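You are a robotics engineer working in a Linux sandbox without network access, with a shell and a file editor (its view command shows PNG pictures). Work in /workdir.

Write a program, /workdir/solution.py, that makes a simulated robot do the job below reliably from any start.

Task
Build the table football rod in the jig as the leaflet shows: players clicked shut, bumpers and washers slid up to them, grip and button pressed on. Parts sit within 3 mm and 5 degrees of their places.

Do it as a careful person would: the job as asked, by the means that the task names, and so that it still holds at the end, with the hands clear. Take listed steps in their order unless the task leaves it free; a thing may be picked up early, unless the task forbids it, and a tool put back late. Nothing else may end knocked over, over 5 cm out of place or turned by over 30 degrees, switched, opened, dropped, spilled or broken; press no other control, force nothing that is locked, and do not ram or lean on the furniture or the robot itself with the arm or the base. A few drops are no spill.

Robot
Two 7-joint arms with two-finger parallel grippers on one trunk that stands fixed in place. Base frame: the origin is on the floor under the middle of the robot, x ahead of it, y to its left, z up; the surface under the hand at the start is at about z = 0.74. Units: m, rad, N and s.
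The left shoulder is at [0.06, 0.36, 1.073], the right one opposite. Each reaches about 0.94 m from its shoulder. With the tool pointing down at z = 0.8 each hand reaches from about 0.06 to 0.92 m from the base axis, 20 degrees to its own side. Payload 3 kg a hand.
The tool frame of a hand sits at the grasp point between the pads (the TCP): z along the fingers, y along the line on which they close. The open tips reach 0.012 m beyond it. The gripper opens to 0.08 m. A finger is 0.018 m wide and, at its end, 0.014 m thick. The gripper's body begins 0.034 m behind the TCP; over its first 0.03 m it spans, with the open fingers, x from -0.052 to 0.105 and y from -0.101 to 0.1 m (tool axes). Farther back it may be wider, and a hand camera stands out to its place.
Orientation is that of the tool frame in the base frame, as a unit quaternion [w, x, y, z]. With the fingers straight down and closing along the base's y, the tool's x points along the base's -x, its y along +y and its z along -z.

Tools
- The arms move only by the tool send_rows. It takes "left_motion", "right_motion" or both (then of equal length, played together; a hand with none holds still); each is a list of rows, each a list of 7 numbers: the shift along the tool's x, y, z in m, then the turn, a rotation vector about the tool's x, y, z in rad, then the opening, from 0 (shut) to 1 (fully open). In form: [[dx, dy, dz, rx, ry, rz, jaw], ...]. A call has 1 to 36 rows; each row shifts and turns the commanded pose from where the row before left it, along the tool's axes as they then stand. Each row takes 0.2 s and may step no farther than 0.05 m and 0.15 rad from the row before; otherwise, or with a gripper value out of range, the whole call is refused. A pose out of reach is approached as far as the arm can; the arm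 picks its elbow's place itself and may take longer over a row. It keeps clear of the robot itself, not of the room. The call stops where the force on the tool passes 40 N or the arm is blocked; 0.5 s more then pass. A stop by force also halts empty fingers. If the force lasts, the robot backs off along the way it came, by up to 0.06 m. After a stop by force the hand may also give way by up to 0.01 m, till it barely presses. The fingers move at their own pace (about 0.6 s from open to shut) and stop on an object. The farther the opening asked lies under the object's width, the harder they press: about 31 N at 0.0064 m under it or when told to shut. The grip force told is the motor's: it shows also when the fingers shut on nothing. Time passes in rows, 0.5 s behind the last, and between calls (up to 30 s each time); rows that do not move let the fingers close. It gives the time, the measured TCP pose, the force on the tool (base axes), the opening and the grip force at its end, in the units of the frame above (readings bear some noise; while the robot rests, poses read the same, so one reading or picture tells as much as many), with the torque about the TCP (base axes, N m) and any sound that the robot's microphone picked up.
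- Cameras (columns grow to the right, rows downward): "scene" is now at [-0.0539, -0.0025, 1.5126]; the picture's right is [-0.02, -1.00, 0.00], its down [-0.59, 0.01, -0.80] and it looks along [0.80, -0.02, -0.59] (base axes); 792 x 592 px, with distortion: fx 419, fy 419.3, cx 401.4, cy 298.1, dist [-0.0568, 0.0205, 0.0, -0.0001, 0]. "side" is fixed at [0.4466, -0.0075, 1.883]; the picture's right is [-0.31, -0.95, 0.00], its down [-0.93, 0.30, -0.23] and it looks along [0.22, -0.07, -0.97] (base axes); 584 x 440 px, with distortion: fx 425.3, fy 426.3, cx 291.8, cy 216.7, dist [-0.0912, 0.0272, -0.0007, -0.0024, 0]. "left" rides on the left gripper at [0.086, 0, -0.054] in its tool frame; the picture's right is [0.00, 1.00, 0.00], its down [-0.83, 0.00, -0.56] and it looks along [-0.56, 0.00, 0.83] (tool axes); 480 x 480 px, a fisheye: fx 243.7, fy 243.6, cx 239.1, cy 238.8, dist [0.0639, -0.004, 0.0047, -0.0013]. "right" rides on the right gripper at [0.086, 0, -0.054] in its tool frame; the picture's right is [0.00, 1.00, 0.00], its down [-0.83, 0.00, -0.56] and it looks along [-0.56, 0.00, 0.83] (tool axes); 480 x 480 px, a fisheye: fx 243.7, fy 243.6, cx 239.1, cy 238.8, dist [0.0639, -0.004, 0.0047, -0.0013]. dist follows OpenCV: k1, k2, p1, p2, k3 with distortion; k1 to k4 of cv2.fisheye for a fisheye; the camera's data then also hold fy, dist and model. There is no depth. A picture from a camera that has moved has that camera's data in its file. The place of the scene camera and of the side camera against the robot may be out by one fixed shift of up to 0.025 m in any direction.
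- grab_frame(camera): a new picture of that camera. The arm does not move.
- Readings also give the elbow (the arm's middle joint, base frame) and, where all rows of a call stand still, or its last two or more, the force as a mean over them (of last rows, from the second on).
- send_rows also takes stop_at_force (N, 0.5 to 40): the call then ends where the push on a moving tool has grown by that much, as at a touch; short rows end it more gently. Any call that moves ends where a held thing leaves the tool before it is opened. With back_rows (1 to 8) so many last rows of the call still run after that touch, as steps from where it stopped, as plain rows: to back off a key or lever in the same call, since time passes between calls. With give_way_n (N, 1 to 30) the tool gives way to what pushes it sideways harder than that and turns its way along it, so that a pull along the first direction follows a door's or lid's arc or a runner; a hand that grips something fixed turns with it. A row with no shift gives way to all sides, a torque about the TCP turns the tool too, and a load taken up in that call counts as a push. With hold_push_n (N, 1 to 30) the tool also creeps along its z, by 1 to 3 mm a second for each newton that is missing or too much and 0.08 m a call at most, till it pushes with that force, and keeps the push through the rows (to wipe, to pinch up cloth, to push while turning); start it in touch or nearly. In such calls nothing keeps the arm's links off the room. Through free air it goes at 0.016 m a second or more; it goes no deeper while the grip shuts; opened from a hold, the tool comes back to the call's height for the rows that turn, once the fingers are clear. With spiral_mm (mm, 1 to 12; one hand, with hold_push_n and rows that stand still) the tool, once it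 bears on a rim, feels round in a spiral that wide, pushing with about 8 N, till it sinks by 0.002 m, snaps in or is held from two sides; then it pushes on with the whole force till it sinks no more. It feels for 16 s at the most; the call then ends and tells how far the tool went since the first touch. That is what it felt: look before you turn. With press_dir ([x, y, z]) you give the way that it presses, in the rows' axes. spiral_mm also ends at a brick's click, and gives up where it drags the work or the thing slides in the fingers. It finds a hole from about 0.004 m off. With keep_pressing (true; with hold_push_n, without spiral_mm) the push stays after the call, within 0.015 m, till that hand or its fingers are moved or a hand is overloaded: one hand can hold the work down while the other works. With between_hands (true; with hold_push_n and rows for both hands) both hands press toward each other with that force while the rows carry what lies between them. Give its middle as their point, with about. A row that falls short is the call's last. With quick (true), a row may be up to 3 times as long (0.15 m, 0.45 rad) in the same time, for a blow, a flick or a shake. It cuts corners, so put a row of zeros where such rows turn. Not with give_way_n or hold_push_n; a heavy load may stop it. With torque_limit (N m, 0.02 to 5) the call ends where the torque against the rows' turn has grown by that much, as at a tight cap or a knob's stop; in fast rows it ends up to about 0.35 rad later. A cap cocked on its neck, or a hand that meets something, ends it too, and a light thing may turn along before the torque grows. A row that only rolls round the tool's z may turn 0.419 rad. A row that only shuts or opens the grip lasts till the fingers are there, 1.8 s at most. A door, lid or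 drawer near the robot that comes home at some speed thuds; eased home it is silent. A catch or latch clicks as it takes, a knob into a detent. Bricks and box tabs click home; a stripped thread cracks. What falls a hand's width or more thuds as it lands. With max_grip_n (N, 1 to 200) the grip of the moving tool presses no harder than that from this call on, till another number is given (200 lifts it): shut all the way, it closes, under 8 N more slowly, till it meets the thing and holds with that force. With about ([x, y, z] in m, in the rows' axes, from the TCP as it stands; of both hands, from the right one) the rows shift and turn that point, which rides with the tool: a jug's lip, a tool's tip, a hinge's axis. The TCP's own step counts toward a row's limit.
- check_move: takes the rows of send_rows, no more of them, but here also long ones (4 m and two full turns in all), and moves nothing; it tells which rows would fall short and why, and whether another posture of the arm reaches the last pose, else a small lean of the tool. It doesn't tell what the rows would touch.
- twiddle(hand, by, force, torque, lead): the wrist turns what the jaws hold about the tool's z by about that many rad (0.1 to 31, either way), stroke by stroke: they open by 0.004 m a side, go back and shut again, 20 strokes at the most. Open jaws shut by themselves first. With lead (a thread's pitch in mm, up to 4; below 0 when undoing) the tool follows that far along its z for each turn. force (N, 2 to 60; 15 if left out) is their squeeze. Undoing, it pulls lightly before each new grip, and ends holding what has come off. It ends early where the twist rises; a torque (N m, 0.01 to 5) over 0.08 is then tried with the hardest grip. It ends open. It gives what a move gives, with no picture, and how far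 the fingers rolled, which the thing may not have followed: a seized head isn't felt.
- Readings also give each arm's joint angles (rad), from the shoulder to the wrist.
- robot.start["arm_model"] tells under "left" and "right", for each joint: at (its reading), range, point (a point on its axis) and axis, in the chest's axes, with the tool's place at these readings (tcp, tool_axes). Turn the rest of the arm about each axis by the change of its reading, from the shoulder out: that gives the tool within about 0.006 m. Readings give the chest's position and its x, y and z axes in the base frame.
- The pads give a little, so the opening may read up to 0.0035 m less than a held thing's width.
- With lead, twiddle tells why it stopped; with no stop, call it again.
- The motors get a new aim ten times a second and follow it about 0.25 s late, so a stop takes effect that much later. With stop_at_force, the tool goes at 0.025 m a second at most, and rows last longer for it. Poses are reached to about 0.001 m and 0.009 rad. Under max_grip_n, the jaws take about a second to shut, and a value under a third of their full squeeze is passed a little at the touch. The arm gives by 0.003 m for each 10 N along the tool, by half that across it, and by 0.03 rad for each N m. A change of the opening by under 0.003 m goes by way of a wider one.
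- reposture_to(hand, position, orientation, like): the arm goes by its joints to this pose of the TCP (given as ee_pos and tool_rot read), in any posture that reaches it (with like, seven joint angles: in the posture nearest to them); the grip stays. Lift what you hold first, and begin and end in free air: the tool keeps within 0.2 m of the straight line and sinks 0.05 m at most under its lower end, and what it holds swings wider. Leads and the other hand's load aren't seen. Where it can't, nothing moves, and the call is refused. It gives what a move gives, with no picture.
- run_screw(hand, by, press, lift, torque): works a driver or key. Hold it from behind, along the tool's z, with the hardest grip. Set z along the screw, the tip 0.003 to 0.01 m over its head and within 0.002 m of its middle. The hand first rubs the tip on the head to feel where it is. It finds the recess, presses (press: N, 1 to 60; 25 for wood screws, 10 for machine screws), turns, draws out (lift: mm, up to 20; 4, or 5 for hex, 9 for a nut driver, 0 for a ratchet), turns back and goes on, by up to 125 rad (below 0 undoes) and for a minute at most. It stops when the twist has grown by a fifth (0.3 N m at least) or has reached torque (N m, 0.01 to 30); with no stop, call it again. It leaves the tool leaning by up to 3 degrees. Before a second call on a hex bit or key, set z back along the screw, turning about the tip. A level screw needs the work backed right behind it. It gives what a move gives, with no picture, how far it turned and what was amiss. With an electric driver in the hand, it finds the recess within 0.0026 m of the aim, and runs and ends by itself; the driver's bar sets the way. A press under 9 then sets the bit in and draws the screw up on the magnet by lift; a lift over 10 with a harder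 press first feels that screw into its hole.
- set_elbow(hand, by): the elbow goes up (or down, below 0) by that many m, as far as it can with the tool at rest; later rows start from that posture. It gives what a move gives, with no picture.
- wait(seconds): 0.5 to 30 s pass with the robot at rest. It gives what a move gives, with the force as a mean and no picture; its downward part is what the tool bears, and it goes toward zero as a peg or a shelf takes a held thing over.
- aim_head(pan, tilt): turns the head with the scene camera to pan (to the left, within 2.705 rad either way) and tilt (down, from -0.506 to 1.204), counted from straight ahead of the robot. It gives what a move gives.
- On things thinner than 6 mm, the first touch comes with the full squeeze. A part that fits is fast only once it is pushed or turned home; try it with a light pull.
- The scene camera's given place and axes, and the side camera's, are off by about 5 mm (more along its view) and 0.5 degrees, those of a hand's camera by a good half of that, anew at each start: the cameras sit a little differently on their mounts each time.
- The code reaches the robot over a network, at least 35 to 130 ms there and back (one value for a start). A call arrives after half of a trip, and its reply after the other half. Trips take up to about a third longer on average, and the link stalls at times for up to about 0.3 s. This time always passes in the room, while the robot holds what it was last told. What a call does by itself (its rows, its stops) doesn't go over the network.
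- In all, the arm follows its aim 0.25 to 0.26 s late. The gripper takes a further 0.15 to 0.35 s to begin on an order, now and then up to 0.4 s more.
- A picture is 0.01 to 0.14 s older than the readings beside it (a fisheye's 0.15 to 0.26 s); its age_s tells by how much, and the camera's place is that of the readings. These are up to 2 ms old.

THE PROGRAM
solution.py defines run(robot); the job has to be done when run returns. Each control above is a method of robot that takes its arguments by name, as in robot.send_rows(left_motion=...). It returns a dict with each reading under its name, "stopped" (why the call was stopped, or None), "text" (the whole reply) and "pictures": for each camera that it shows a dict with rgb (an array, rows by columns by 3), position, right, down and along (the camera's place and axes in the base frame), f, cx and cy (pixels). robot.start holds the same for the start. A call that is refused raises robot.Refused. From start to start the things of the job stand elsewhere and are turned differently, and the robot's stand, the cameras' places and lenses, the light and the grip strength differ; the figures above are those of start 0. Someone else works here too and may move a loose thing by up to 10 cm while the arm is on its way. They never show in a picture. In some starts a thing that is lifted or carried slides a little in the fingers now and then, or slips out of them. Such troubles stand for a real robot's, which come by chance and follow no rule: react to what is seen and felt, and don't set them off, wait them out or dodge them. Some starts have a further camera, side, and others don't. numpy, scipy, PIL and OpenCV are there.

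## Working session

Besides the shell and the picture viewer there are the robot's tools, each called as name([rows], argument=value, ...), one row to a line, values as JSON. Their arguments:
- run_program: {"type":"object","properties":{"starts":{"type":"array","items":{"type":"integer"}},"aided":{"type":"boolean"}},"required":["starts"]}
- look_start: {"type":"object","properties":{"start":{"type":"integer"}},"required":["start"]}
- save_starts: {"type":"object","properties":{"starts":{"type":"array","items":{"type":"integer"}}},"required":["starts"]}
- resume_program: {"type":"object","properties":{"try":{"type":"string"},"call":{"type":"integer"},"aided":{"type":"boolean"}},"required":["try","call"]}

Start 0 reads:
time_s: 0.0
left_ee_pos: [0.4825, 0.0503, 1.0256]
left_tool_rot: [0.0, 0.0, 1.0, 0.0]
left_ft_force: [-0.1, 1.2, 0.5]
left_wrist_torque: [0.03, 0.0, 0.01]
left_width: 0.0801
left_finger_force: 0.1
left_joint angles: [0.476, -0.021, 0.155, 2.215, 0.003, 0.946, 0.63]
left_elbow: [0.1227, 0.3147, 1.3897]
right_ee_pos: [0.5651, -0.398, 1.0476]
right_tool_rot: [0.0, 0.0, 1.0, 0.0]
right_ft_force: [-0.1, 0.3, -0.1]
right_wrist_torque: [0.0, 0.02, 0.01]
right_width: 0.08
right_finger_force: 0.0
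right_joint angles: [-0.096, -0.096, 0.021, 2.244, 0.002, 0.991, -0.079]
right_elbow: [0.1148, -0.3602, 1.3963]
chest position: [0.0001, 0.0001, 1.073]
chest axes: [[1.0, 0.0004, 0.0], [-0.0004, 1.0, 0.0], [0.0, 0.0, 1.0]]
head pan, tilt: [-0.023, 0.637]
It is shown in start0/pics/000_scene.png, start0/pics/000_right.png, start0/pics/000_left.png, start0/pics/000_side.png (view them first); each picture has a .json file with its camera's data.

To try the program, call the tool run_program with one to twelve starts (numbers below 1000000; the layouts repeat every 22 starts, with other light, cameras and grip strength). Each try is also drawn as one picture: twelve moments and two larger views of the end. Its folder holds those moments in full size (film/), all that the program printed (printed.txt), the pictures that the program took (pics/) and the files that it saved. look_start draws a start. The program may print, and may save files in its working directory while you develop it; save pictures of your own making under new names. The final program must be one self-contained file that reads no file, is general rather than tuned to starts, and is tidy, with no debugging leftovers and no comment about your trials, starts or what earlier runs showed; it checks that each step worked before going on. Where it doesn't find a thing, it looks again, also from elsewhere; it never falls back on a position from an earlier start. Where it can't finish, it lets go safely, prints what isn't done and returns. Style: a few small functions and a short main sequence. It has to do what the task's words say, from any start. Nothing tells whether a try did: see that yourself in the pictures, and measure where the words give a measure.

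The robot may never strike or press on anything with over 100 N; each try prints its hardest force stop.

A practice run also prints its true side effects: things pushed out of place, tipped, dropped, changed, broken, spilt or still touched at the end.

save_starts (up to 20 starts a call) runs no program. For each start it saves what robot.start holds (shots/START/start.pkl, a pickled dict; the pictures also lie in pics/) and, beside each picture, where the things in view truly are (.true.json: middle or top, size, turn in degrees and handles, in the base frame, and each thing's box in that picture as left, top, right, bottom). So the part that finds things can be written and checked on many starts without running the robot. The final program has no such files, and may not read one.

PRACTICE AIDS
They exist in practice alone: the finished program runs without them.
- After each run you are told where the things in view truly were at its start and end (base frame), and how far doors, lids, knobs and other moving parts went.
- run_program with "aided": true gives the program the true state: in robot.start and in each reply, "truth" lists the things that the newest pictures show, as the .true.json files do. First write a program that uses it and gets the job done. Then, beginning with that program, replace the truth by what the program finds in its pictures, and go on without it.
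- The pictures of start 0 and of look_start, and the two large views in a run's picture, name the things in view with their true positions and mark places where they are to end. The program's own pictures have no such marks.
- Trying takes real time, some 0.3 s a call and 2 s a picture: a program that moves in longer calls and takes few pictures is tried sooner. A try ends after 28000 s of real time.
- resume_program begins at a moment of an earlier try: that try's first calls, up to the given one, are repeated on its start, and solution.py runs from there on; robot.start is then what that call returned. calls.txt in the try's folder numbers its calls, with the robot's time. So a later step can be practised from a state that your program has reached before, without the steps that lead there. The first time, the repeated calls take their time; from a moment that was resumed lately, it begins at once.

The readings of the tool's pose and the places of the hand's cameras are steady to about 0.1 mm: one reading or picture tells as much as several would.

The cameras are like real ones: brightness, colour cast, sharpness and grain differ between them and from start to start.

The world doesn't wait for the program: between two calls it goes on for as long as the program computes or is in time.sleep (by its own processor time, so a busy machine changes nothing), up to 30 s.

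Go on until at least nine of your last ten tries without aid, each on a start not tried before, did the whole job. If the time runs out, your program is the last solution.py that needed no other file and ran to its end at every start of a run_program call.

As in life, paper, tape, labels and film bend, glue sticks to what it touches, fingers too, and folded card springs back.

```bash
cd /workdir; ls -laR . | head -50; cat start0/pics/*.json; nproc; free -g
```

```text
.:
total 16
drwxr-xr-x  4 agent agent 4096 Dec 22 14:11 .
drwxr-xr-x 22 root  root  4096 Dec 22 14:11 ..
drwxr-xr-x  2 agent agent 4096 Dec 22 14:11 pics
drwxr-xr-x  3 agent agent 4096 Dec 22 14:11 start0

./pics:
total 8
drwxr-xr-x 2 agent agent 4096 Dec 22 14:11 .
drwxr-xr-x 4 agent agent 4096 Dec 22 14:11 ..

./start0:
total 12
drwxr-xr-x 3 agent agent 4096 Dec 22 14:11 .
drwxr-xr-x 4 agent agent 4096 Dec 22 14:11 ..
drwxr-xr-x 2 agent agent 4096 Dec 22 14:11 pics

./start0/pics:
total 1632
drwxr-xr-x 2 agent agent   4096 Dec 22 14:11 .
drwxr-xr-x 3 agent agent   4096 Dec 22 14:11 ..
-rw-r--r-- 1 agent agent    272 Jan  1  1970 000_left.json
-rw-r--r-- 1 agent agent 315226 Jan  1  1970 000_left.png
-rw-r--r-- 1 agent agent    270 Jan  1  1970 000_right.json
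-rw-r--r-- 1 agent agent 298029 Jan  1  1970 000_right.png
-rw-r--r-- 1 agent agent    276 Jan  1  1970 000_scene.json
-rw-r--r-- 1 agent agent 647750 Jan  1  1970 000_scene.png
-rw-r--r-- 1 agent agent    278 Jan  1  1970 000_side.json
-rw-r--r-- 1 agent agent 379388 Jan  1  1970 000_side.png
{"position": [0.3964, 0.0513, 1.0801], "right": [-0.0015, 1.0, -0.0001], "down": [0.8266, 0.0013, 0.5628], "along": [0.5628, 0.0008, -0.8266], "f": 243.7, "cx": 239.1, "cy": 238.8, "fy": 243.6, "dist": [0.0639, -0.004, 0.0047, -0.0013], "model": "fisheye", "age_s": 0.222}{"position": [0.4782, -0.3976, 1.101], "right": [-0.0016, 1.0, 0.0001], "down": [0.8268, 0.0012, 0.5625], "along": [0.5625, 0.001, -0.8268], "f": 243.7, "cx": 239.1, "cy": 238.8, "fy": 243.6, "dist": [0.0639, -0.004, 0.0047, -0.0013], "model": "fisheye", "age_s": 0.191}{"position": [-0.0539, -0.0025, 1.5126], "right": [-0.0224, -0.9997, 0.0], "down": [-0.5947, 0.0133, -0.8039], "along": [0.8036, -0.018, -0.5948], "f": 419.0, "cx": 401.4, "cy": 298.1, "fy": 419.3, "dist": [-0.0568, 0.0205, 0.0, -0.0001, 0], "model": "radial", "age_s": 0.041}{"position": [0.4466, -0.0075, 1.883], "right": [-0.3056, -0.9522, 0.0], "down": [-0.9274, 0.2976, -0.2266], "along": [0.2157, -0.0692, -0.974], "f": 425.3, "cx": 291.8, "cy": 216.7, "fy": 426.3, "dist": [-0.0912, 0.0272, -0.0007, -0.0024, 0], "model": "radial", "age_s": 0.024}2
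               total        used        free      shared  buff/cache   available
Mem:               3           0           3           0           0           3
Swap:              0           0           0
```

View /workdir/start0/pics/000_scene.png

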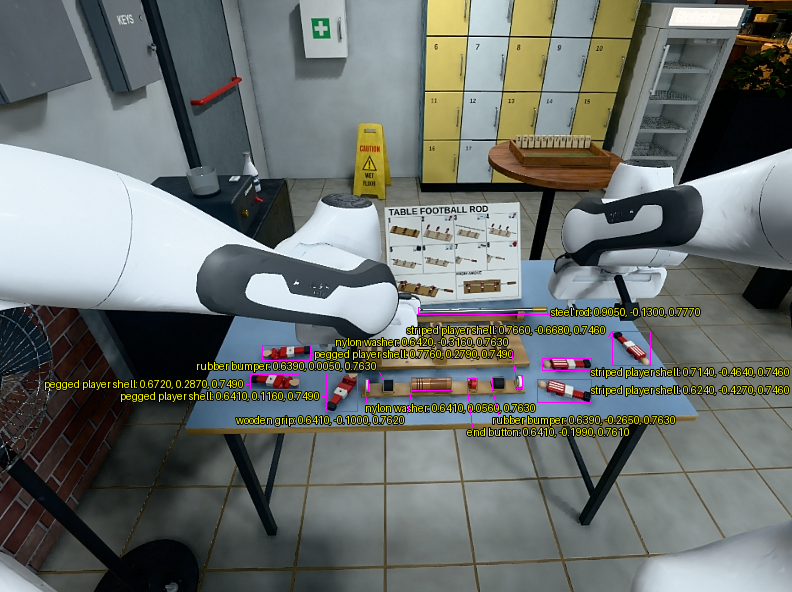

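View /workdir/start0/pics/000_right.png

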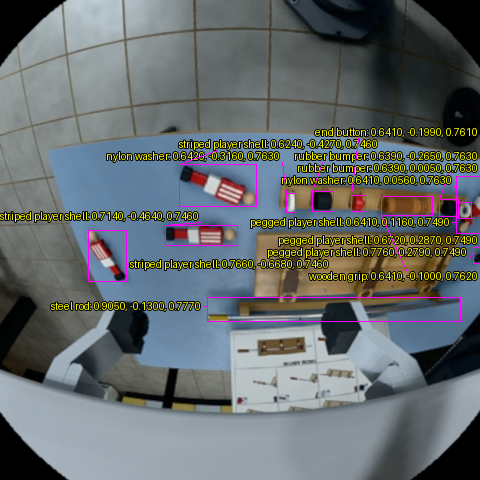

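View /workdir/start0/pics/000_left.png

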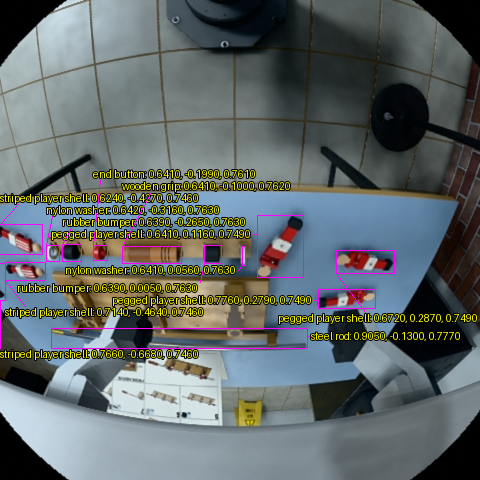

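View /workdir/start0/pics/000_side.png

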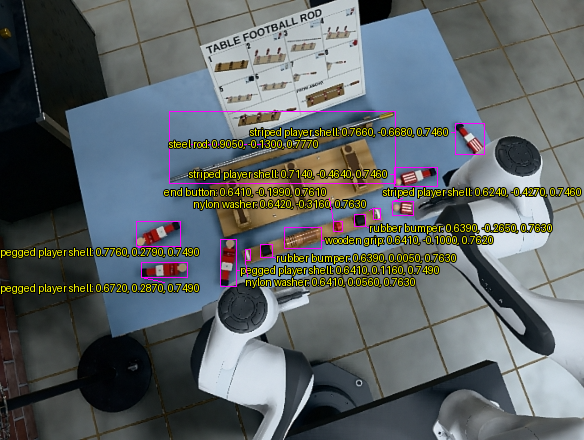

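save_starts(starts=[0,1,2,3,4,5,6,7,8,9,10,11])

```text
shots/0: start.pkl, pics/000_scene.true.json, pics/000_right.true.json, pics/000_left.true.json, pics/000_side.true.json
shots/1: start.pkl, pics/000_scene.true.json, pics/000_right.true.json, pics/000_left.true.json, pics/000_side.true.json
shots/2: start.pkl, pics/000_scene.true.json, pics/000_right.true.json, pics/000_left.true.json, pics/000_side.true.json
shots/3: start.pkl, pics/000_scene.true.json, pics/000_right.true.json, pics/000_left.true.json, pics/000_side.true.json
shots/4: start.pkl, pics/000_scene.true.json, pics/000_right.true.json, pics/000_left.true.json, pics/000_side.true.json
shots/5: start.pkl, pics/000_scene.true.json, pics/000_right.true.json, pics/000_left.true.json, pics/000_side.true.json
shots/6: start.pkl, pics/000_scene.true.json, pics/000_right.true.json, pics/000_left.true.json, pics/000_side.true.json
shots/7: start.pkl, pics/000_scene.true.json, pics/000_right.true.json, pics/000_left.true.json, pics/000_side.true.json
shots/8: start.pkl, pics/000_scene.true.json, pics/000_right.true.json, pics/000_left.true.json, pics/000_side.true.json
shots/9: start.pkl, pics/000_scene.true.json, pics/000_right.true.json, pics/000_left.true.json, pics/000_side.true.json
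shots/10: start.pkl, pics/000_scene.true.json, pics/000_right.true.json, pics/000_left.true.json, pics/000_side.true.json
shots/11: start.pkl, pics/000_scene.true.json, pics/000_right.true.json, pics/000_left.true.json, pics/000_side.true.json
```

look_start(start=1)

```text
time_s: 0.0
left_ee_pos: [0.4786, 0.0808, 1.0248]
left_tool_rot: [0.0, 0.0, 1.0, 0.0]
left_ft_force: [-0.2, -0.2, 0.7]
left_wrist_torque: [-0.04, 0.03, 0.03]
left_width: 0.0803
left_finger_force: 0.1
left_joint angles: [0.45, -0.079, 0.136, 2.288, 0.014, 0.932, 0.579]
left_elbow: [0.1055, 0.3272, 1.3924]
right_ee_pos: [0.4401, -0.3564, 1.0249]
right_tool_rot: [0.0, 0.0, 1.0, 0.0]
right_ft_force: [0.3, 0.4, -0.2]
right_wrist_torque: [0.01, -0.02, 0.0]
right_width: 0.08
right_finger_force: 0.0
right_joint angles: [-0.019, -0.461, 0.028, 2.665, 0.016, 0.937, -0.003]
right_elbow: [-0.008, -0.356, 1.3957]
chest position: [0.0, 0.0, 1.073]
chest axes: [[1.0, 0.0004, 0.0], [-0.0004, 1.0, 0.0], [0.0, 0.0, 1.0]]
head pan, tilt: [-0.023, 0.707]
pictures: runs/002_start1/pics/000_scene.png, runs/002_start1/pics/000_right.png, runs/002_start1/pics/000_left.png, runs/002_start1/pics/000_side.png
```

```bash
cd /workdir; ls shots/0 shots/0/pics; cat shots/0/pics/000_side.true.json; echo; python3 -c "
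import pickle
s=pickle.load(open('shots/0/start.pkl','rb'))
for k,v in s.items():
    if k=='pictures':
        for c,p in v.items(): print(c,{a:(b if a!='rgb' else b.shape) for a,b in p.items()})
    else: print(k,repr(v))
"; python3 -c "import cv2,scipy,numpy,sys;print(cv2.__version__,scipy.__version__,numpy.__version__,sys.version)"; pip list 2>/dev/null
```

```text
shots/0:
pics
start.pkl

shots/0/pics:
000_left.json
000_left.png
000_left.true.json
000_right.json
000_right.png
000_right.true.json
000_scene.json
000_scene.png
000_scene.true.json
000_side.json
000_side.png
000_side.true.json
{"time_s": 0.0, "things": [{"name": "steel rod", "centre": [0.905, -0.13, 0.777], "size": [0.014, 0.014, 0.67], "yaw": 90.0, "tilt": 90, "foot_top_z": [0.77, 0.784], "box": [169, 111, 395, 183]}, {"name": "pegged player shell", "centre": [0.641, 0.116, 0.749], "size": [0.034, 0.126, 0.018], "yaw": -115.0, "tilt": 0, "foot_top_z": [0.74, 0.758], "box": [220, 239, 236, 286]}, {"name": "pegged player shell", "centre": [0.776, 0.279, 0.749], "size": [0.034, 0.126, 0.018], "yaw": 8.0, "tilt": 0, "foot_top_z": [0.74, 0.758], "box": [136, 221, 180, 246]}, {"name": "pegged player shell", "centre": [0.672, 0.287, 0.749], "size": [0.034, 0.126, 0.018], "yaw": 170.0, "tilt": 0, "foot_top_z": [0.74, 0.758], "box": [141, 262, 187, 277]}, {"name": "rubber bumper", "centre": [0.639, 0.005, 0.763], "size": [0.03, 0.03, 0.024], "yaw": 0.0, "tilt": 90, "foot_top_z": [0.747, 0.779], "box": [260, 244, 272, 257]}, {"name": "nylon washer", "centre": [0.641, 0.056, 0.763], "size": [0.03, 0.03, 0.007], "yaw": -180.0, "tilt": 90, "foot_top_z": [0.747, 0.779], "box": [245, 249, 250, 260]}, {"name": "rubber bumper", "centre": [0.639, -0.265, 0.763], "size": [0.03, 0.03, 0.024], "yaw": 0.0, "tilt": 90, "foot_top_z":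 [0.747, 0.779], "box": [354, 214, 365, 226]}, {"name": "nylon washer", "centre": [0.642, -0.316, 0.763], "size": [0.03, 0.03, 0.007], "yaw": -180.0, "tilt": 90, "foot_top_z": [0.747, 0.779], "box": [373, 208, 380, 219]}, {"name": "striped player shell", "centre": [0.714, -0.464, 0.746], "size": [0.034, 0.126, 0.013], "yaw": -2.0, "tilt": 0, "foot_top_z": [0.74, 0.753], "box": [394, 167, 437, 186]}, {"name": "striped player shell", "centre": [0.624, -0.427, 0.746], "size": [0.034, 0.126, 0.013], "yaw": -24.0, "tilt": 0, "foot_top_z": [0.74, 0.753], "box": [392, 201, 413, 215]}, {"name": "striped player shell", "centre": [0.766, -0.668, 0.746], "size": [0.034, 0.126, 0.013], "yaw": 107.0, "tilt": 0, "foot_top_z": [0.74, 0.753], "box": [455, 123, 484, 154]}, {"name": "wooden grip", "centre": [0.641, -0.1, 0.762], "size": [0.029, 0.029, 0.096], "yaw": 180.0, "tilt": 90, "foot_top_z": [0.747, 0.778], "box": [284, 227, 321, 248]}, {"name": "end button", "centre": [0.641, -0.199, 0.761], "size": [0.027, 0.027, 0.02], "yaw": 134.0, "tilt": 94, "foot_top_z": [0.746, 0.776], "box": [333, 221, 342, 231]}]}
stopped None
text 'time_s: 0.0\nleft_ee_pos: [0.4825, 0.0503, 1.0256]\nleft_tool_rot: [0.0, 0.0, 1.0, 0.0]\nleft_ft_force: [-0.1, 1.2, 0.5]\nleft_wrist_torque: [0.03, 0.0, 0.01]\nleft_width: 0.0801\nleft_finger_force: 0.1\nleft_joint angles: [0.476, -0.021, 0.155, 2.215, 0.003, 0.946, 0.63]\nleft_elbow: [0.1227, 0.3147, 1.3897]\nright_ee_pos: [0.5651, -0.398, 1.0476]\nright_tool_rot: [0.0, 0.0, 1.0, 0.0]\nright_ft_force: [-0.1, 0.3, -0.1]\nright_wrist_torque: [0.0, 0.02, 0.01]\nright_width: 0.08\nright_finger_force: 0.0\nright_joint angles: [-0.096, -0.096, 0.021, 2.244, 0.002, 0.991, -0.079]\nright_elbow: [0.1148, -0.3602, 1.3963]\nchest position: [0.0001, 0.0001, 1.073]\nchest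 axes: [[1.0, 0.0004, 0.0], [-0.0004, 1.0, 0.0], [0.0, 0.0, 1.0]]\nhead pan, tilt: [-0.023, 0.637]'
time_s 0.0
left_ee_pos [0.4825, 0.0503, 1.0256]
left_tool_rot [0.0, 0.0, 1.0, 0.0]
left_ft_force [-0.1, 1.2, 0.5]
left_wrist_torque [0.03, 0.0, 0.01]
left_width 0.0801
left_finger_force 0.1
left_joint angles [0.476, -0.021, 0.155, 2.215, 0.003, 0.946, 0.63]
left_elbow [0.1227, 0.3147, 1.3897]
right_ee_pos [0.5651, -0.398, 1.0476]
right_tool_rot [0.0, 0.0, 1.0, 0.0]
right_ft_force [-0.1, 0.3, -0.1]
right_wrist_torque [0.0, 0.02, 0.01]
right_width 0.08
right_finger_force 0.0
right_joint angles [-0.096, -0.096, 0.021, 2.244, 0.002, 0.991, -0.079]
right_elbow [0.1148, -0.3602, 1.3963]
chest position [0.0001, 0.0001, 1.073]
chest axes [[1.0, 0.0004, 0.0], [-0.0004, 1.0, 0.0], [0.0, 0.0, 1.0]]
head pan, tilt [-0.023, 0.637]
scene {'position': array([-0.0539, -0.0025,  1.5126]), 'right': array([-0.0224, -0.9997,  0.    ]), 'down': array([-0.5947,  0.0133, -0.8039]), 'along': array([ 0.8036, -0.018 , -0.5948]), 'f': 419.0, 'cx': 401.4, 'cy': 298.1, 'fy': 419.3, 'dist': array([-0.0568,  0.0205,  0.    , -0.0001,  0.    ]), 'model': 'radial', 'age_s': 0.041, 'rgb': (592, 792, 3)}
right {'position': array([ 0.4782, -0.3976,  1.101 ]), 'right': array([-1.6e-03,  1.0e+00,  1.0e-04]), 'down': array([0.8268, 0.0012, 0.5625]), 'along': array([ 0.5625,  0.001 , -0.8268]), 'f': 243.7, 'cx': 239.1, 'cy': 238.8, 'fy': 243.6, 'dist': array([ 0.0639, -0.004 ,  0.0047, -0.0013]), 'model': 'fisheye', 'age_s': 0.191, 'rgb': (480, 480, 3)}
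left {'position': array([0.3964, 0.0513, 1.0801]), 'right': array([-1.5e-03,  1.0e+00, -1.0e-04]), 'down': array([0.8266, 0.0013, 0.5628]), 'along': array([ 5.628e-01,  8.000e-04, -8.266e-01]), 'f': 243.7, 'cx': 239.1, 'cy': 238.8, 'fy': 243.6, 'dist': array([ 0.0639, -0.004 ,  0.0047, -0.0013]), 'model': 'fisheye', 'age_s': 0.222, 'rgb': (480, 480, 3)}
side {'position': array([ 0.4466, -0.0075,  1.883 ]), 'right': array([-0.3056, -0.9522,  0.    ]), 'down': array([-0.9274,  0.2976, -0.2266]), 'along': array([ 0.2157, -0.0692, -0.974 ]), 'f': 425.3, 'cx': 291.8, 'cy': 216.7, 'fy': 426.3, 'dist': array([-0.0912,  0.0272, -0.0007, -0.0024,  0.    ]), 'model': 'radial', 'age_s': 0.024, 'rgb': (440, 584, 3)}
arm_model {'left': {'at': [0.47595, -0.02025, 0.15603, 2.2157, 0.00384, 0.94597, 0.63006], 'range': [[-2.86234, 2.86234], [-1.72788, 1.72788], [-2.86234, 2.86234], [0.10472, 3.03687], [-2.86234, 2.86234], [-0.57596, 3.12414], [-3.64774, 2.07694]], 'point': [[0.06, 0.36, 0.0], [0.06, 0.36, 0.0], [0.0543, 0.3629, 0.3159], [0.1209, 0.3142, 0.3176], [0.4114, 0.1021, 0.1598], [0.4114, 0.1021, 0.1598], [0.4825, 0.0503, 0.0528]], 'axis': [[0.0, 0.0, -1.0], [0.4582, 0.8889, 0.0], [0.018, -0.0093, -0.9998], [0.5907, 0.8069, 0.0031], [-0.6555, 0.4776, 0.585], [0.5889, 0.8082, 0.0], [0.0, 0.0, 1.0]], 'slides': [False, False, False, False, False, False, False], 'tcp': [0.4825, 0.0503, -0.0472], 'tool_axes': [[-1.0, -0.0003, 0.0], [-0.0003, 1.0, 0.0], [0.0, 0.0, -1.0]]}, 'right': {'at': [-0.09652, -0.09547, 0.02059, 2.24519, 0.00227, 0.99187, -0.07784], 'range': [[-2.86234, 2.86234], [-1.72788, 1.72788], [-2.86234, 2.86234], [0.10472, 3.03687], [-2.86234, 2.86234], [-0.57596, 3.12414], [-3.64774, 2.07694]], 'point': [[0.06, -0.36, 0.0], [0.06, -0.36, 0.0], [0.03, -0.3571, 0.3146], [0.1119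, -0.3633, 0.3224], [0.4774, -0.3915, 0.1814], [0.4774, -0.3915, 0.1814], [0.5651, -0.3983, 0.0744]], 'axis': [[0.0, 0.0, 1.0], [0.0964, 0.9953, 0.0], [-0.0949, 0.0092, 0.9954], [0.076, 0.9971, -0.002], [0.8345, -0.0647, -0.5472], [0.0773, 0.997, 0.0], [-0.0001, 0.0, -1.0]], 'slides': [False, False, False, False, False, False, False], 'tcp': [0.5651, -0.3983, -0.0256], 'tool_axes': [[-1.0, -0.0005, 0.0001], [-0.0005, 1.0, 0.0], [-0.0001, 0.0, -1.0]]}}
4.12.0 1.16.1 2.3.5 3.13.15 (main, Aug  5 2026, 12:25:43) [GCC 15.3.0]
```

View /workdir/runs/002_start1/pics/000_scene.png

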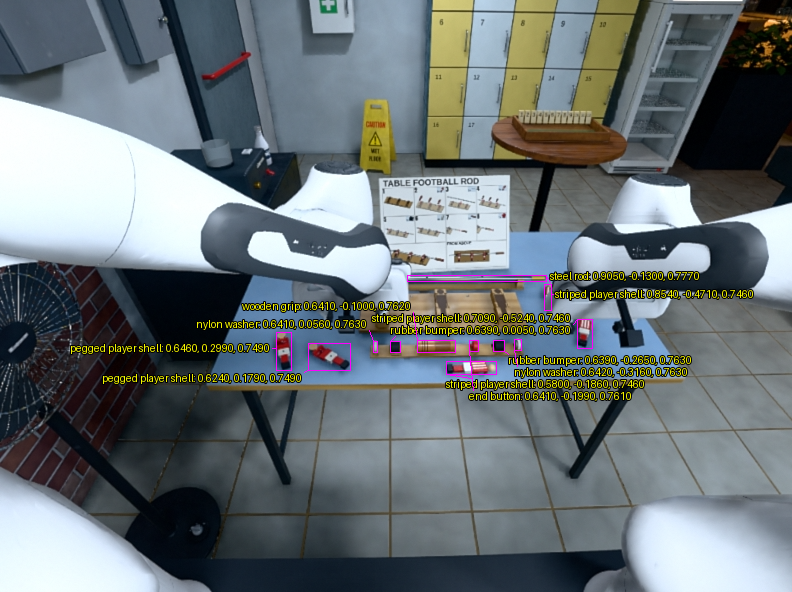

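save_starts(starts=[12,13,14,15,16,17,18,19,20,21,22,23])

```text
shots/12: start.pkl, pics/000_scene.true.json, pics/000_right.true.json, pics/000_left.true.json, pics/000_side.true.json
shots/13: start.pkl, pics/000_scene.true.json, pics/000_right.true.json, pics/000_left.true.json, pics/000_side.true.json
shots/14: start.pkl, pics/000_scene.true.json, pics/000_right.true.json, pics/000_left.true.json, pics/000_side.true.json
shots/15: start.pkl, pics/000_scene.true.json, pics/000_right.true.json, pics/000_left.true.json, pics/000_side.true.json
shots/16: start.pkl, pics/000_scene.true.json, pics/000_right.true.json, pics/000_left.true.json, pics/000_side.true.json
shots/17: start.pkl, pics/000_scene.true.json, pics/000_right.true.json, pics/000_left.true.json, pics/000_side.true.json
shots/18: start.pkl, pics/000_scene.true.json, pics/000_right.true.json, pics/000_left.true.json, pics/000_side.true.json
shots/19: start.pkl, pics/000_scene.true.json, pics/000_right.true.json, pics/000_left.true.json, pics/000_side.true.json
shots/20: start.pkl, pics/000_scene.true.json, pics/000_right.true.json, pics/000_left.true.json, pics/000_side.true.json
shots/21: start.pkl, pics/000_scene.true.json, pics/000_right.true.json, pics/000_left.true.json, pics/000_side.true.json
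shots/22: start.pkl, pics/000_scene.true.json, pics/000_right.true.json, pics/000_left.true.json, pics/000_side.true.json
shots/23: start.pkl, pics/000_scene.true.json, pics/000_right.true.json, pics/000_left.true.json, pics/000_side.true.json
```

```bash
cd /workdir; cat > truth.py <<'E'
import json,glob,pickle,sys
for n in range(24):
    th={}
    for f in glob.glob(f'shots/{n}/pics/*.true.json'):
        for t in json.load(open(f))['things']:
            th[(t['name'],tuple(t['centre']))]=t
    s=pickle.load(open(f'shots/{n}/start.pkl','rb'))
    print('==',n,list(s['pictures']),s['left_ee_pos'],s['right_ee_pos'], s['chest position'])
    print('  ',' | '.join(f"{k[0][:6]} {k[1][0]:.3f} {k[1][1]:.3f} {k[1][2]:.3f} {t['yaw']:.0f}" for k,t in sorted(th.items())))
E
python3 truth.py
```

```text
== 0 ['scene', 'right', 'left', 'side'] [0.4825, 0.0503, 1.0256] [0.5651, -0.398, 1.0476] [0.0001, 0.0001, 1.073]
   end bu 0.641 -0.199 0.761 134 | nylon  0.641 0.056 0.763 -180 | nylon  0.642 -0.316 0.763 -180 | pegged 0.641 0.116 0.749 -115 | pegged 0.672 0.287 0.749 170 | pegged 0.776 0.279 0.749 8 | rubber 0.639 -0.265 0.763 0 | rubber 0.639 0.005 0.763 0 | steel  0.905 -0.130 0.777 90 | stripe 0.624 -0.427 0.746 -24 | stripe 0.714 -0.464 0.746 -2 | stripe 0.766 -0.668 0.746 107 | wooden 0.641 -0.100 0.762 180
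== 1 ['scene', 'right', 'left', 'side'] [0.4786, 0.0808, 1.0248] [0.4401, -0.3564, 1.0249] [0.0, 0.0, 1.073]
   end bu 0.641 -0.199 0.761 134 | nylon  0.641 0.056 0.763 -180 | nylon  0.642 -0.316 0.763 -180 | pegged 0.624 0.179 0.749 -34 | pegged 0.646 0.299 0.749 -73 | pegged 0.841 0.239 0.749 170 | rubber 0.639 -0.265 0.763 0 | rubber 0.639 0.005 0.763 0 | steel  0.905 -0.130 0.777 90 | stripe 0.580 -0.186 0.746 -178 | stripe 0.709 -0.524 0.746 -115 | stripe 0.854 -0.471 0.746 -109 | wooden 0.641 -0.100 0.762 180
== 2 ['scene', 'right', 'left', 'side'] [0.5068, 0.1427, 1.0894] [0.4535, -0.3496, 1.0349] [-0.0001, -0.0, 1.0731]
   end bu 0.641 -0.199 0.761 134 | nylon  0.641 0.056 0.763 -180 | nylon  0.642 -0.316 0.763 -180 | pegged 0.636 0.201 0.749 114 | pegged 0.755 0.308 0.749 -121 | pegged 0.818 0.180 0.749 39 | rubber 0.639 -0.265 0.763 0 | rubber 0.639 0.005 0.763 0 | steel  0.905 -0.130 0.777 90 | stripe 0.635 -0.415 0.746 110 | stripe 0.641 -0.568 0.746 122 | stripe 0.863 -0.470 0.746 0 | wooden 0.641 -0.100 0.762 180
== 3 ['scene', 'right', 'left', 'side'] [0.6261, 0.1269, 1.0082] [0.4609, -0.3022, 1.0913] [0.0001, 0.0002, 1.0729]
   end bu 0.641 -0.199 0.761 134 | nylon  0.641 0.056 0.763 -180 | nylon  0.642 -0.316 0.763 -180 | pegged 0.582 0.144 0.749 172 | pegged 0.703 0.351 0.749 -69 | pegged 0.798 0.188 0.749 44 | rubber 0.639 -0.265 0.763 0 | rubber 0.639 0.005 0.763 0 | steel  0.905 -0.130 0.777 90 | stripe 0.635 -0.422 0.746 -62 | stripe 0.664 -0.571 0.746 -162 | stripe 0.811 -0.450 0.746 -133 | wooden 0.641 -0.100 0.762 180
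== 4 ['scene', 'right', 'left', 'side'] [0.627, 0.1612, 1.0651] [0.5148, -0.374, 1.0559] [-0.0002, -0.0001, 1.0728]
   end bu 0.641 -0.199 0.761 134 | nylon  0.641 -0.316 0.763 -180 | nylon  0.641 0.056 0.763 -180 | pegged 0.625 0.165 0.749 -24 | pegged 0.717 0.352 0.749 24 | pegged 0.750 0.197 0.749 -139 | rubber 0.639 -0.265 0.763 0 | rubber 0.639 0.005 0.763 0 | steel  0.905 -0.130 0.777 90 | stripe 0.581 -0.426 0.746 164 | stripe 0.720 -0.406 0.746 -89 | stripe 0.723 -0.616 0.746 28 | wooden 0.641 -0.100 0.762 180
== 5 ['scene', 'right', 'left', 'side'] [0.5005, 0.12, 1.03] [0.4259, -0.2983, 1.0023] [0.0001, 0.0001, 1.073]
   end bu 0.641 -0.199 0.761 134 | nylon  0.641 0.056 0.763 -180 | nylon  0.642 -0.316 0.763 -180 | pegged 0.610 0.331 0.749 22 | pegged 0.631 0.144 0.749 146 | pegged 0.751 0.304 0.749 -146 | rubber 0.639 -0.265 0.763 0 | rubber 0.639 0.005 0.763 0 | steel  0.905 -0.130 0.777 90 | stripe 0.641 -0.435 0.747 -87 | stripe 0.643 -0.578 0.746 -140 | stripe 0.791 -0.497 0.746 -174 | wooden 0.641 -0.100 0.762 180
== 6 ['scene', 'right', 'left', 'side'] [0.5712, 0.131, 1.0189] [0.4764, -0.3877, 1.0351] [0.0, 0.0001, 1.073]
   end bu 0.641 -0.199 0.761 134 | nylon  0.641 -0.316 0.763 -180 | nylon  0.641 0.056 0.763 -180 | pegged 0.627 0.193 0.749 45 | pegged 0.739 0.328 0.749 108 | pegged 0.801 0.185 0.749 -166 | rubber 0.639 -0.265 0.763 0 | rubber 0.639 0.005 0.763 0 | steel  0.905 -0.130 0.777 90 | stripe 0.659 -0.374 0.746 -110 | stripe 0.711 -0.457 0.746 -94 | stripe 0.759 -0.587 0.746 137 | wooden 0.641 -0.100 0.762 180
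== 7 ['scene', 'right', 'left', 'side'] [0.67, 0.1194, 0.9941] [0.4452, -0.3147, 1.0764] [-0.0001, -0.0002, 1.0728]
   end bu 0.641 -0.249 0.761 134 | nylon  0.641 0.006 0.763 -180 | nylon  0.642 -0.366 0.763 -180 | pegged 0.682 0.312 0.749 -11 | pegged 0.706 0.077 0.749 -67 | pegged 0.729 0.199 0.749 -91 | rubber 0.639 -0.315 0.763 0 | rubber 0.639 -0.045 0.763 0 | steel  0.905 -0.180 0.777 90 | stripe 0.609 -0.481 0.746 162 | stripe 0.738 -0.544 0.746 80 | stripe 0.745 -0.643 0.746 84 | wooden 0.641 -0.150 0.762 180
== 8 ['scene', 'right', 'left', 'side'] [0.6311, 0.1746, 1.0037] [0.4866, -0.3602, 1.0624] [-0.0001, -0.0001, 1.0728]
   end bu 0.641 -0.199 0.761 134 | nylon  0.641 -0.316 0.763 -180 | nylon  0.641 0.056 0.763 -180 | pegged 0.640 0.356 0.749 103 | pegged 0.719 0.145 0.749 124 | pegged 0.832 0.256 0.749 179 | rubber 0.639 -0.265 0.763 0 | rubber 0.639 0.005 0.763 0 | steel  0.905 -0.130 0.777 90 | stripe 0.629 -0.549 0.746 -150 | stripe 0.650 -0.432 0.746 74 | stripe 0.832 -0.436 0.746 -82 | wooden 0.641 -0.100 0.762 180
== 9 ['scene', 'right', 'left', 'side'] [0.4652, 0.2191, 0.9971] [0.5082, -0.1867, 1.0285] [0.0, 0.0001, 1.073]
   end bu 0.641 0.001 0.761 134 | nylon  0.641 -0.116 0.763 -180 | nylon  0.641 0.256 0.763 -180 | pegged 0.642 0.355 0.749 176 | pegged 0.756 0.527 0.749 -90 | pegged 0.786 0.399 0.749 -117 | rubber 0.639 -0.065 0.763 0 | rubber 0.639 0.205 0.763 0 | steel  0.905 0.070 0.777 90 | stripe 0.611 -0.205 0.746 -100 | stripe 0.627 -0.379 0.746 158 | stripe 0.806 -0.285 0.746 -177 | wooden 0.641 0.100 0.762 180
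== 10 ['scene', 'right', 'left', 'side'] [0.6052, 0.1372, 1.0969] [0.459, -0.2922, 1.0712] [0.0, 0.0001, 1.0729]
   end bu 0.641 -0.199 0.761 134 | nylon  0.641 0.056 0.763 -180 | nylon  0.642 -0.316 0.763 -180 | pegged 0.582 -0.014 0.749 5 | pegged 0.663 0.149 0.749 82 | pegged 0.740 0.309 0.749 23 | rubber 0.639 -0.265 0.763 0 | rubber 0.639 0.005 0.763 0 | steel  0.905 -0.130 0.777 90 | stripe 0.629 -0.390 0.746 -47 | stripe 0.731 -0.526 0.747 -89 | stripe 0.745 -0.607 0.746 -111 | wooden 0.641 -0.100 0.762 180
== 11 ['scene', 'right', 'left', 'side'] [0.4782, 0.0822, 0.9971] [0.4549, -0.2613, 1.0782] [0.0, 0.0001, 1.0731]
   end bu 0.641 -0.199 0.761 134 | nylon  0.641 0.056 0.763 -180 | nylon  0.642 -0.316 0.763 -180 | pegged 0.562 0.066 0.749 6 | pegged 0.629 0.345 0.749 119 | pegged 0.774 0.217 0.749 -158 | rubber 0.639 -0.265 0.763 0 | rubber 0.639 0.005 0.763 0 | steel  0.905 -0.130 0.777 90 | stripe 0.687 -0.438 0.746 -50 | stripe 0.712 -0.541 0.746 -93 | stripe 0.847 -0.475 0.746 167 | wooden 0.641 -0.100 0.762 180
== 12 ['scene', 'right', 'left', 'side'] [0.5995, 0.1288, 1.0842] [0.5314, -0.4255, 1.0661] [0.0002, 0.0002, 1.0728]
   end bu 0.641 -0.199 0.761 134 | nylon  0.641 -0.316 0.763 -180 | nylon  0.641 0.056 0.763 -180 | pegged 0.639 0.398 0.749 65 | pegged 0.801 0.139 0.749 -69 | pegged 0.814 0.276 0.749 -75 | rubber 0.639 -0.265 0.763 0 | rubber 0.639 0.005 0.763 0 | steel  0.905 -0.130 0.777 90 | stripe 0.597 -0.501 0.746 178 | stripe 0.707 -0.445 0.746 53 | stripe 0.761 -0.609 0.746 -28 | wooden 0.641 -0.100 0.762 180
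== 13 ['scene', 'right', 'left', 'side'] [0.4064, 0.0585, 1.0893] [0.5119, -0.2936, 1.086] [0.0001, 0.0001, 1.073]
   end bu 0.641 -0.199 0.761 134 | nylon  0.641 0.056 0.763 -180 | nylon  0.642 -0.316 0.763 -180 | pegged 0.570 -0.105 0.749 -171 | pegged 0.640 0.191 0.749 106 | pegged 0.739 0.369 0.749 -103 | rubber 0.639 -0.265 0.763 0 | rubber 0.639 0.005 0.763 0 | steel  0.905 -0.130 0.777 90 | stripe 0.583 -0.366 0.746 -1 | stripe 0.736 -0.612 0.746 -67 | stripe 0.820 -0.453 0.746 -165 | wooden 0.641 -0.100 0.762 180
== 14 ['scene', 'right', 'left', 'side'] [0.408, 0.0452, 1.0682] [0.407, -0.3633, 1.0509] [-0.0, -0.0, 1.073]
   end bu 0.641 -0.249 0.761 134 | nylon  0.641 0.006 0.763 -180 | nylon  0.642 -0.366 0.763 -180 | pegged 0.670 0.215 0.749 -101 | pegged 0.680 0.113 0.749 -81 | pegged 0.871 0.162 0.749 -65 | rubber 0.639 -0.315 0.763 0 | rubber 0.639 -0.045 0.763 0 | steel  0.905 -0.180 0.777 90 | stripe 0.682 -0.612 0.746 -94 | stripe 0.687 -0.490 0.746 -137 | stripe 0.832 -0.498 0.746 -171 | wooden 0.641 -0.150 0.762 180
== 15 ['scene', 'right', 'left', 'side'] [0.5867, 0.1711, 1.0583] [0.4979, -0.3995, 1.0765] [0.0001, 0.0, 1.073]
   end bu 0.641 -0.199 0.761 134 | nylon  0.641 0.056 0.763 -180 | nylon  0.642 -0.316 0.763 -180 | pegged 0.673 0.127 0.749 -69 | pegged 0.760 0.353 0.749 -105 | pegged 0.770 0.218 0.749 -88 | rubber 0.639 -0.265 0.763 0 | rubber 0.639 0.005 0.763 0 | steel  0.905 -0.130 0.777 90 | stripe 0.582 -0.187 0.746 6 | stripe 0.625 -0.497 0.746 74 | stripe 0.772 -0.470 0.746 -3 | wooden 0.641 -0.100 0.762 180
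== 16 ['scene', 'right', 'left', 'side'] [0.6744, 0.0346, 1.0589] [0.5433, -0.4015, 1.0349] [-0.0002, -0.0002, 1.0728]
   end bu 0.641 -0.249 0.761 134 | nylon  0.641 0.006 0.763 -180 | nylon  0.642 -0.366 0.763 -180 | pegged 0.683 0.310 0.749 -121 | pegged 0.695 0.145 0.749 -61 | pegged 0.832 0.162 0.749 -176 | rubber 0.639 -0.315 0.763 0 | rubber 0.639 -0.045 0.763 0 | steel  0.905 -0.180 0.777 90 | stripe 0.627 -0.428 0.746 94 | stripe 0.673 -0.602 0.746 103 | stripe 0.824 -0.504 0.746 118 | wooden 0.641 -0.150 0.762 180
== 17 ['scene', 'right', 'left', 'side'] [0.4632, 0.2433, 1.0633] [0.4984, -0.2172, 1.02] [-0.0001, 0.0, 1.073]
   end bu 0.641 0.001 0.761 134 | nylon  0.641 0.256 0.763 -180 | nylon  0.642 -0.116 0.763 -180 | pegged 0.694 0.462 0.749 74 | pegged 0.744 0.343 0.749 -115 | pegged 0.790 0.566 0.749 126 | rubber 0.638 0.205 0.763 0 | rubber 0.639 -0.065 0.763 0 | steel  0.905 0.070 0.777 90 | stripe 0.671 -0.387 0.746 16 | stripe 0.677 -0.223 0.746 -131 | stripe 0.796 -0.379 0.746 122 | wooden 0.641 0.100 0.762 180
== 18 ['scene', 'right', 'left', 'side'] [0.5118, 0.1573, 1.0302] [0.492, -0.3177, 0.9983] [0.0001, 0.0, 1.073]
   end bu 0.641 -0.199 0.761 134 | nylon  0.641 0.056 0.763 -180 | nylon  0.642 -0.316 0.763 -180 | pegged 0.671 0.177 0.749 -68 | pegged 0.791 0.299 0.749 -143 | pegged 0.824 0.165 0.749 133 | rubber 0.639 -0.265 0.763 0 | rubber 0.639 0.005 0.763 0 | steel  0.905 -0.130 0.777 90 | stripe 0.635 -0.557 0.746 129 | stripe 0.669 -0.460 0.746 -80 | stripe 0.822 -0.411 0.746 -70 | wooden 0.641 -0.100 0.762 180
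== 19 ['scene', 'right', 'left', 'side'] [0.6239, 0.2141, 1.0909] [0.5472, -0.3271, 1.0219] [-0.0001, -0.0002, 1.073]
   end bu 0.641 -0.149 0.761 134 | nylon  0.641 -0.266 0.763 -180 | nylon  0.641 0.106 0.763 -180 | pegged 0.676 0.249 0.749 58 | pegged 0.752 0.445 0.749 100 | pegged 0.824 0.246 0.749 179 | rubber 0.639 -0.215 0.763 0 | rubber 0.639 0.055 0.763 0 | steel  0.905 -0.080 0.777 90 | stripe 0.685 -0.339 0.746 -99 | stripe 0.700 -0.577 0.746 -145 | stripe 0.782 -0.445 0.747 -99 | wooden 0.641 -0.050 0.762 180
== 20 ['scene', 'right', 'left', 'side'] [0.6238, 0.1943, 1.0979] [0.4924, -0.3867, 1.0588] [-0.0001, -0.0003, 1.073]
   end bu 0.641 -0.199 0.761 134 | nylon  0.641 0.056 0.763 -180 | nylon  0.642 -0.316 0.763 -180 | pegged 0.608 0.164 0.749 126 | pegged 0.654 0.340 0.749 70 | pegged 0.761 0.204 0.749 -13 | rubber 0.639 -0.265 0.763 0 | rubber 0.639 0.005 0.763 0 | steel  0.905 -0.130 0.777 90 | stripe 0.612 -0.599 0.746 166 | stripe 0.797 -0.459 0.746 103 | stripe 0.841 -0.591 0.746 -1 | wooden 0.641 -0.100 0.762 180
== 21 ['scene', 'right', 'left', 'side'] [0.6313, 0.1759, 0.9967] [0.426, -0.3355, 1.0448] [-0.0, 0.0, 1.073]
   end bu 0.641 -0.199 0.761 134 | nylon  0.641 -0.316 0.763 -180 | nylon  0.641 0.056 0.763 -180 | pegged 0.643 0.121 0.749 109 | pegged 0.698 0.221 0.749 105 | pegged 0.705 0.331 0.749 -52 | rubber 0.639 -0.265 0.763 0 | rubber 0.639 0.005 0.763 0 | steel  0.905 -0.130 0.777 90 | stripe 0.652 -0.532 0.746 42 | stripe 0.681 -0.305 0.746 5 | stripe 0.826 -0.548 0.746 22 | wooden 0.641 -0.100 0.762 180
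== 22 ['scene', 'right', 'left', 'side'] [0.4791, 0.0755, 1.0012] [0.441, -0.2872, 1.0246] [0.0001, -0.0002, 1.073]
   end bu 0.641 -0.199 0.761 134 | nylon  0.641 0.056 0.763 -180 | nylon  0.642 -0.316 0.763 -180 | pegged 0.641 0.116 0.749 -115 | pegged 0.672 0.287 0.749 170 | pegged 0.776 0.279 0.749 8 | rubber 0.639 -0.265 0.763 0 | rubber 0.639 0.005 0.763 0 | steel  0.905 -0.130 0.777 90 | stripe 0.624 -0.427 0.746 -24 | stripe 0.714 -0.464 0.746 -2 | stripe 0.766 -0.668 0.746 107 | wooden 0.641 -0.100 0.762 180
== 23 ['scene', 'right', 'left', 'side'] [0.6392, 0.1192, 1.026] [0.5305, -0.2928, 1.0294] [0.0, -0.0, 1.073]
   end bu 0.641 -0.199 0.761 134 | nylon  0.641 0.056 0.763 -180 | nylon  0.642 -0.316 0.763 -180 | pegged 0.624 0.179 0.749 -34 | pegged 0.646 0.299 0.749 -73 | pegged 0.841 0.239 0.749 170 | rubber 0.639 -0.265 0.763 0 | rubber 0.639 0.005 0.763 0 | steel  0.905 -0.130 0.777 90 | stripe 0.580 -0.186 0.746 -178 | stripe 0.709 -0.524 0.746 -115 | stripe 0.854 -0.471 0.746 -109 | wooden 0.641 -0.100 0.762 180
```

```bash
cd /workdir; python3 -c "
import pickle,cv2,numpy as np
ims=[]
for n in (0,1,9,19):
    s=pickle.load(open(f'shots/{n}/start.pkl','rb'))
    im=s['pictures']['scene']['rgb']
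    cv2.imwrite(f'/tmp/sc{n}.png',im[:,:,::-1])
s=pickle.load(open(f'shots/0/start.pkl','rb'))
im=s['pictures']['scene']['rgb'][190:420,350:570]
cv2.imwrite('/tmp/a.png',cv2.resize(im,None,fx=5,fy=5,interpolation=cv2.INTER_CUBIC)[:,:,::-1])
"
```

```text
(no output)
```

View /tmp/a.png

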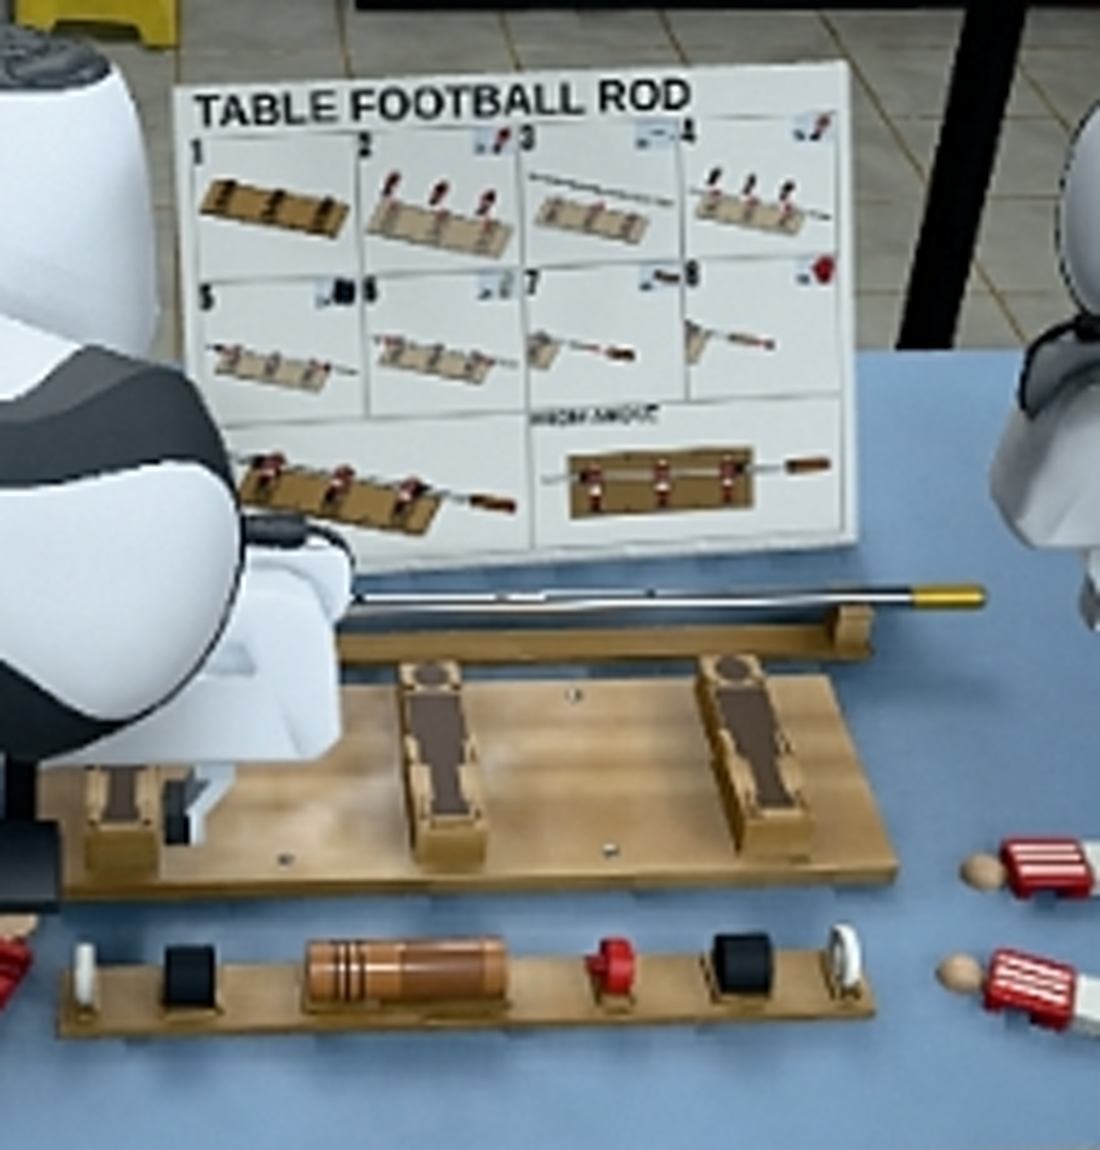

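```bash
mkdir -p /workdir/dev && cd /workdir/dev && cat > base.py <<'E'
import pickle
import numpy as np, cv2
from scipy.spatial.transform import Rotation as Rot
np.set_printoptions(precision=4, suppress=True, linewidth=160)
DOWN = np.diag([-1.0, 1.0, -1.0])
CAM_AT = np.array([0.086, 0, -0.054])
def rot(axis, deg):
    return Rot.from_euler(axis, deg, degrees=True).as_matrix()
def quat_mat(q):
    return Rot.from_quat([q[1], q[2], q[3], q[0]]).as_matrix()
class Bot:
    def __init__(s, robot):
        s.r = robot; s.last = robot.start; s.n = 0
        s.jaw = {h: min(1.0, robot.start[h + '_width'] / 0.08) for h in ('left', 'right')}
    def pose(s, h):
        return np.array(s.last[h + '_ee_pos']), quat_mat(s.last[h + '_tool_rot'])
    def rows(s, h, p, R, jaw, step=0.04, turn=0.14, n=None):
        p0, R0 = s.pose(h)
        rv = Rot.from_matrix(R0.T @ R).as_rotvec()
        n = n or max(1, int(np.ceil(max(np.linalg.norm(p - p0) / step, np.linalg.norm(rv) / turn))))
        out = []
        for i in range(n):
            Ri = R0 @ Rot.from_rotvec(rv * i / n).as_matrix()
            out.append([*map(float, Ri.T @ (p - p0) / n), *map(float, rv / n), float(jaw)])
        return out
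    def go(s, h, p=None, R=None, jaw=None, step=0.04, turn=0.14, say=True, **kw):
        p0, R0 = s.pose(h)
        p = p0 if p is None else np.array(p, float); R = R0 if R is None else R
        if jaw is not None: s.jaw[h] = jaw
        rows = s.rows(h, p, R, s.jaw[h], step, turn)
        for i in range(0, len(rows), 36):
            s.last = s.r.send_rows(**{h + '_motion': rows[i:i + 36]}, **kw)
            if s.last['stopped']: break
        if say: s.say(h, p, R)
        return s.last
    def send(s, h, rows, **kw):
        s.last = s.r.send_rows(**{h + '_motion': [[float(v) for v in r] for r in rows]}, **kw)
        s.jaw[h] = rows[-1][6]
        s.say(h)
        return s.last
    def say(s, h, p=None, R=None):
        p1, R1 = s.pose(h); L = s.last
        e = '' if p is None else f"err {1000*(p1-p)} {np.degrees(Rot.from_matrix(R1@R.T).as_rotvec()).round(2)}"
        extra = [l for l in L['text'].split('\n') if not l.startswith(('left_', 'right_', 'time_s', 'chest', 'head'))]
        print(f"{L['time_s']:.1f} {h} {p1} {e} F {L[h+'_ft_force']} T {L[h+'_wrist_torque']} w {L[h+'_width']} g {L[h+'_finger_force']} q {np.round(L[h+'_joint angles'],2)} {L['stopped']} {extra}")
    def snap(s, cam, name):
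        r = s.r.grab_frame(camera=cam)
        pic = dict(r['pictures'][cam]); 
        for k in ('left_ee_pos','left_tool_rot','right_ee_pos','right_tool_rot','left_width','right_width'):
            pic[k] = r.get(k, s.last[k])
        pic['truth'] = r.get('truth')
        pickle.dump(pic, open(f'{name}.pkl', 'wb'))
        return pic
E
cat > e1.py <<'E'
def run(robot):
    b = Bot(robot)
    import os
    print(os.getcwd(), os.listdir('.'))
    def cam(h, c, tilt, yaw, name):
        R = rot('z', yaw) @ rot('y', tilt) @ DOWN
        b.go(h, np.array(c) - R @ CAM_AT, R)
        b.snap(h, name)
    b.go('left', [0.5, 0.35, 1.05])
    print(b.last['text'], list(b.last), list(b.last['pictures']))
    # leaflet
    cam('right', [0.80, -0.15, 1.02], -20, 0, 'leaf0')
    cam('right', [0.84, -0.22, 1.00], -15, 0, 'leaf1')
    cam('right', [0.84, -0.08, 1.00], -15, 0, 'leaf2')
    cam('right', [0.76, -0.13, 1.00], 20, 0, 'jig0')
    cam('right', [0.76, -0.13, 0.93], 20, 0, 'jig1')
    cam('right', [0.76, -0.29, 0.93], 20, 0, 'jig2')
    cam('right', [0.62, -0.26, 0.90], 20, 0, 'tray0')
    cam('right', [0.62, -0.10, 0.90], 20, 0, 'tray1')
    cam('right', [0.66, -0.45, 0.88], 20, 0, 'str0')
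    cam('left', [0.70, 0.28, 0.88], 20, 0, 'peg0')
    cam('left', [0.62, 0.10, 0.88], 20, 0, 'peg1')
    cam('left', [0.76, 0.03, 0.93], 20, 0, 'jig3')
    b.snap('scene', 'scene')
E
cat base.py e1.py > ../solution.py
```

```text
(no output)
```

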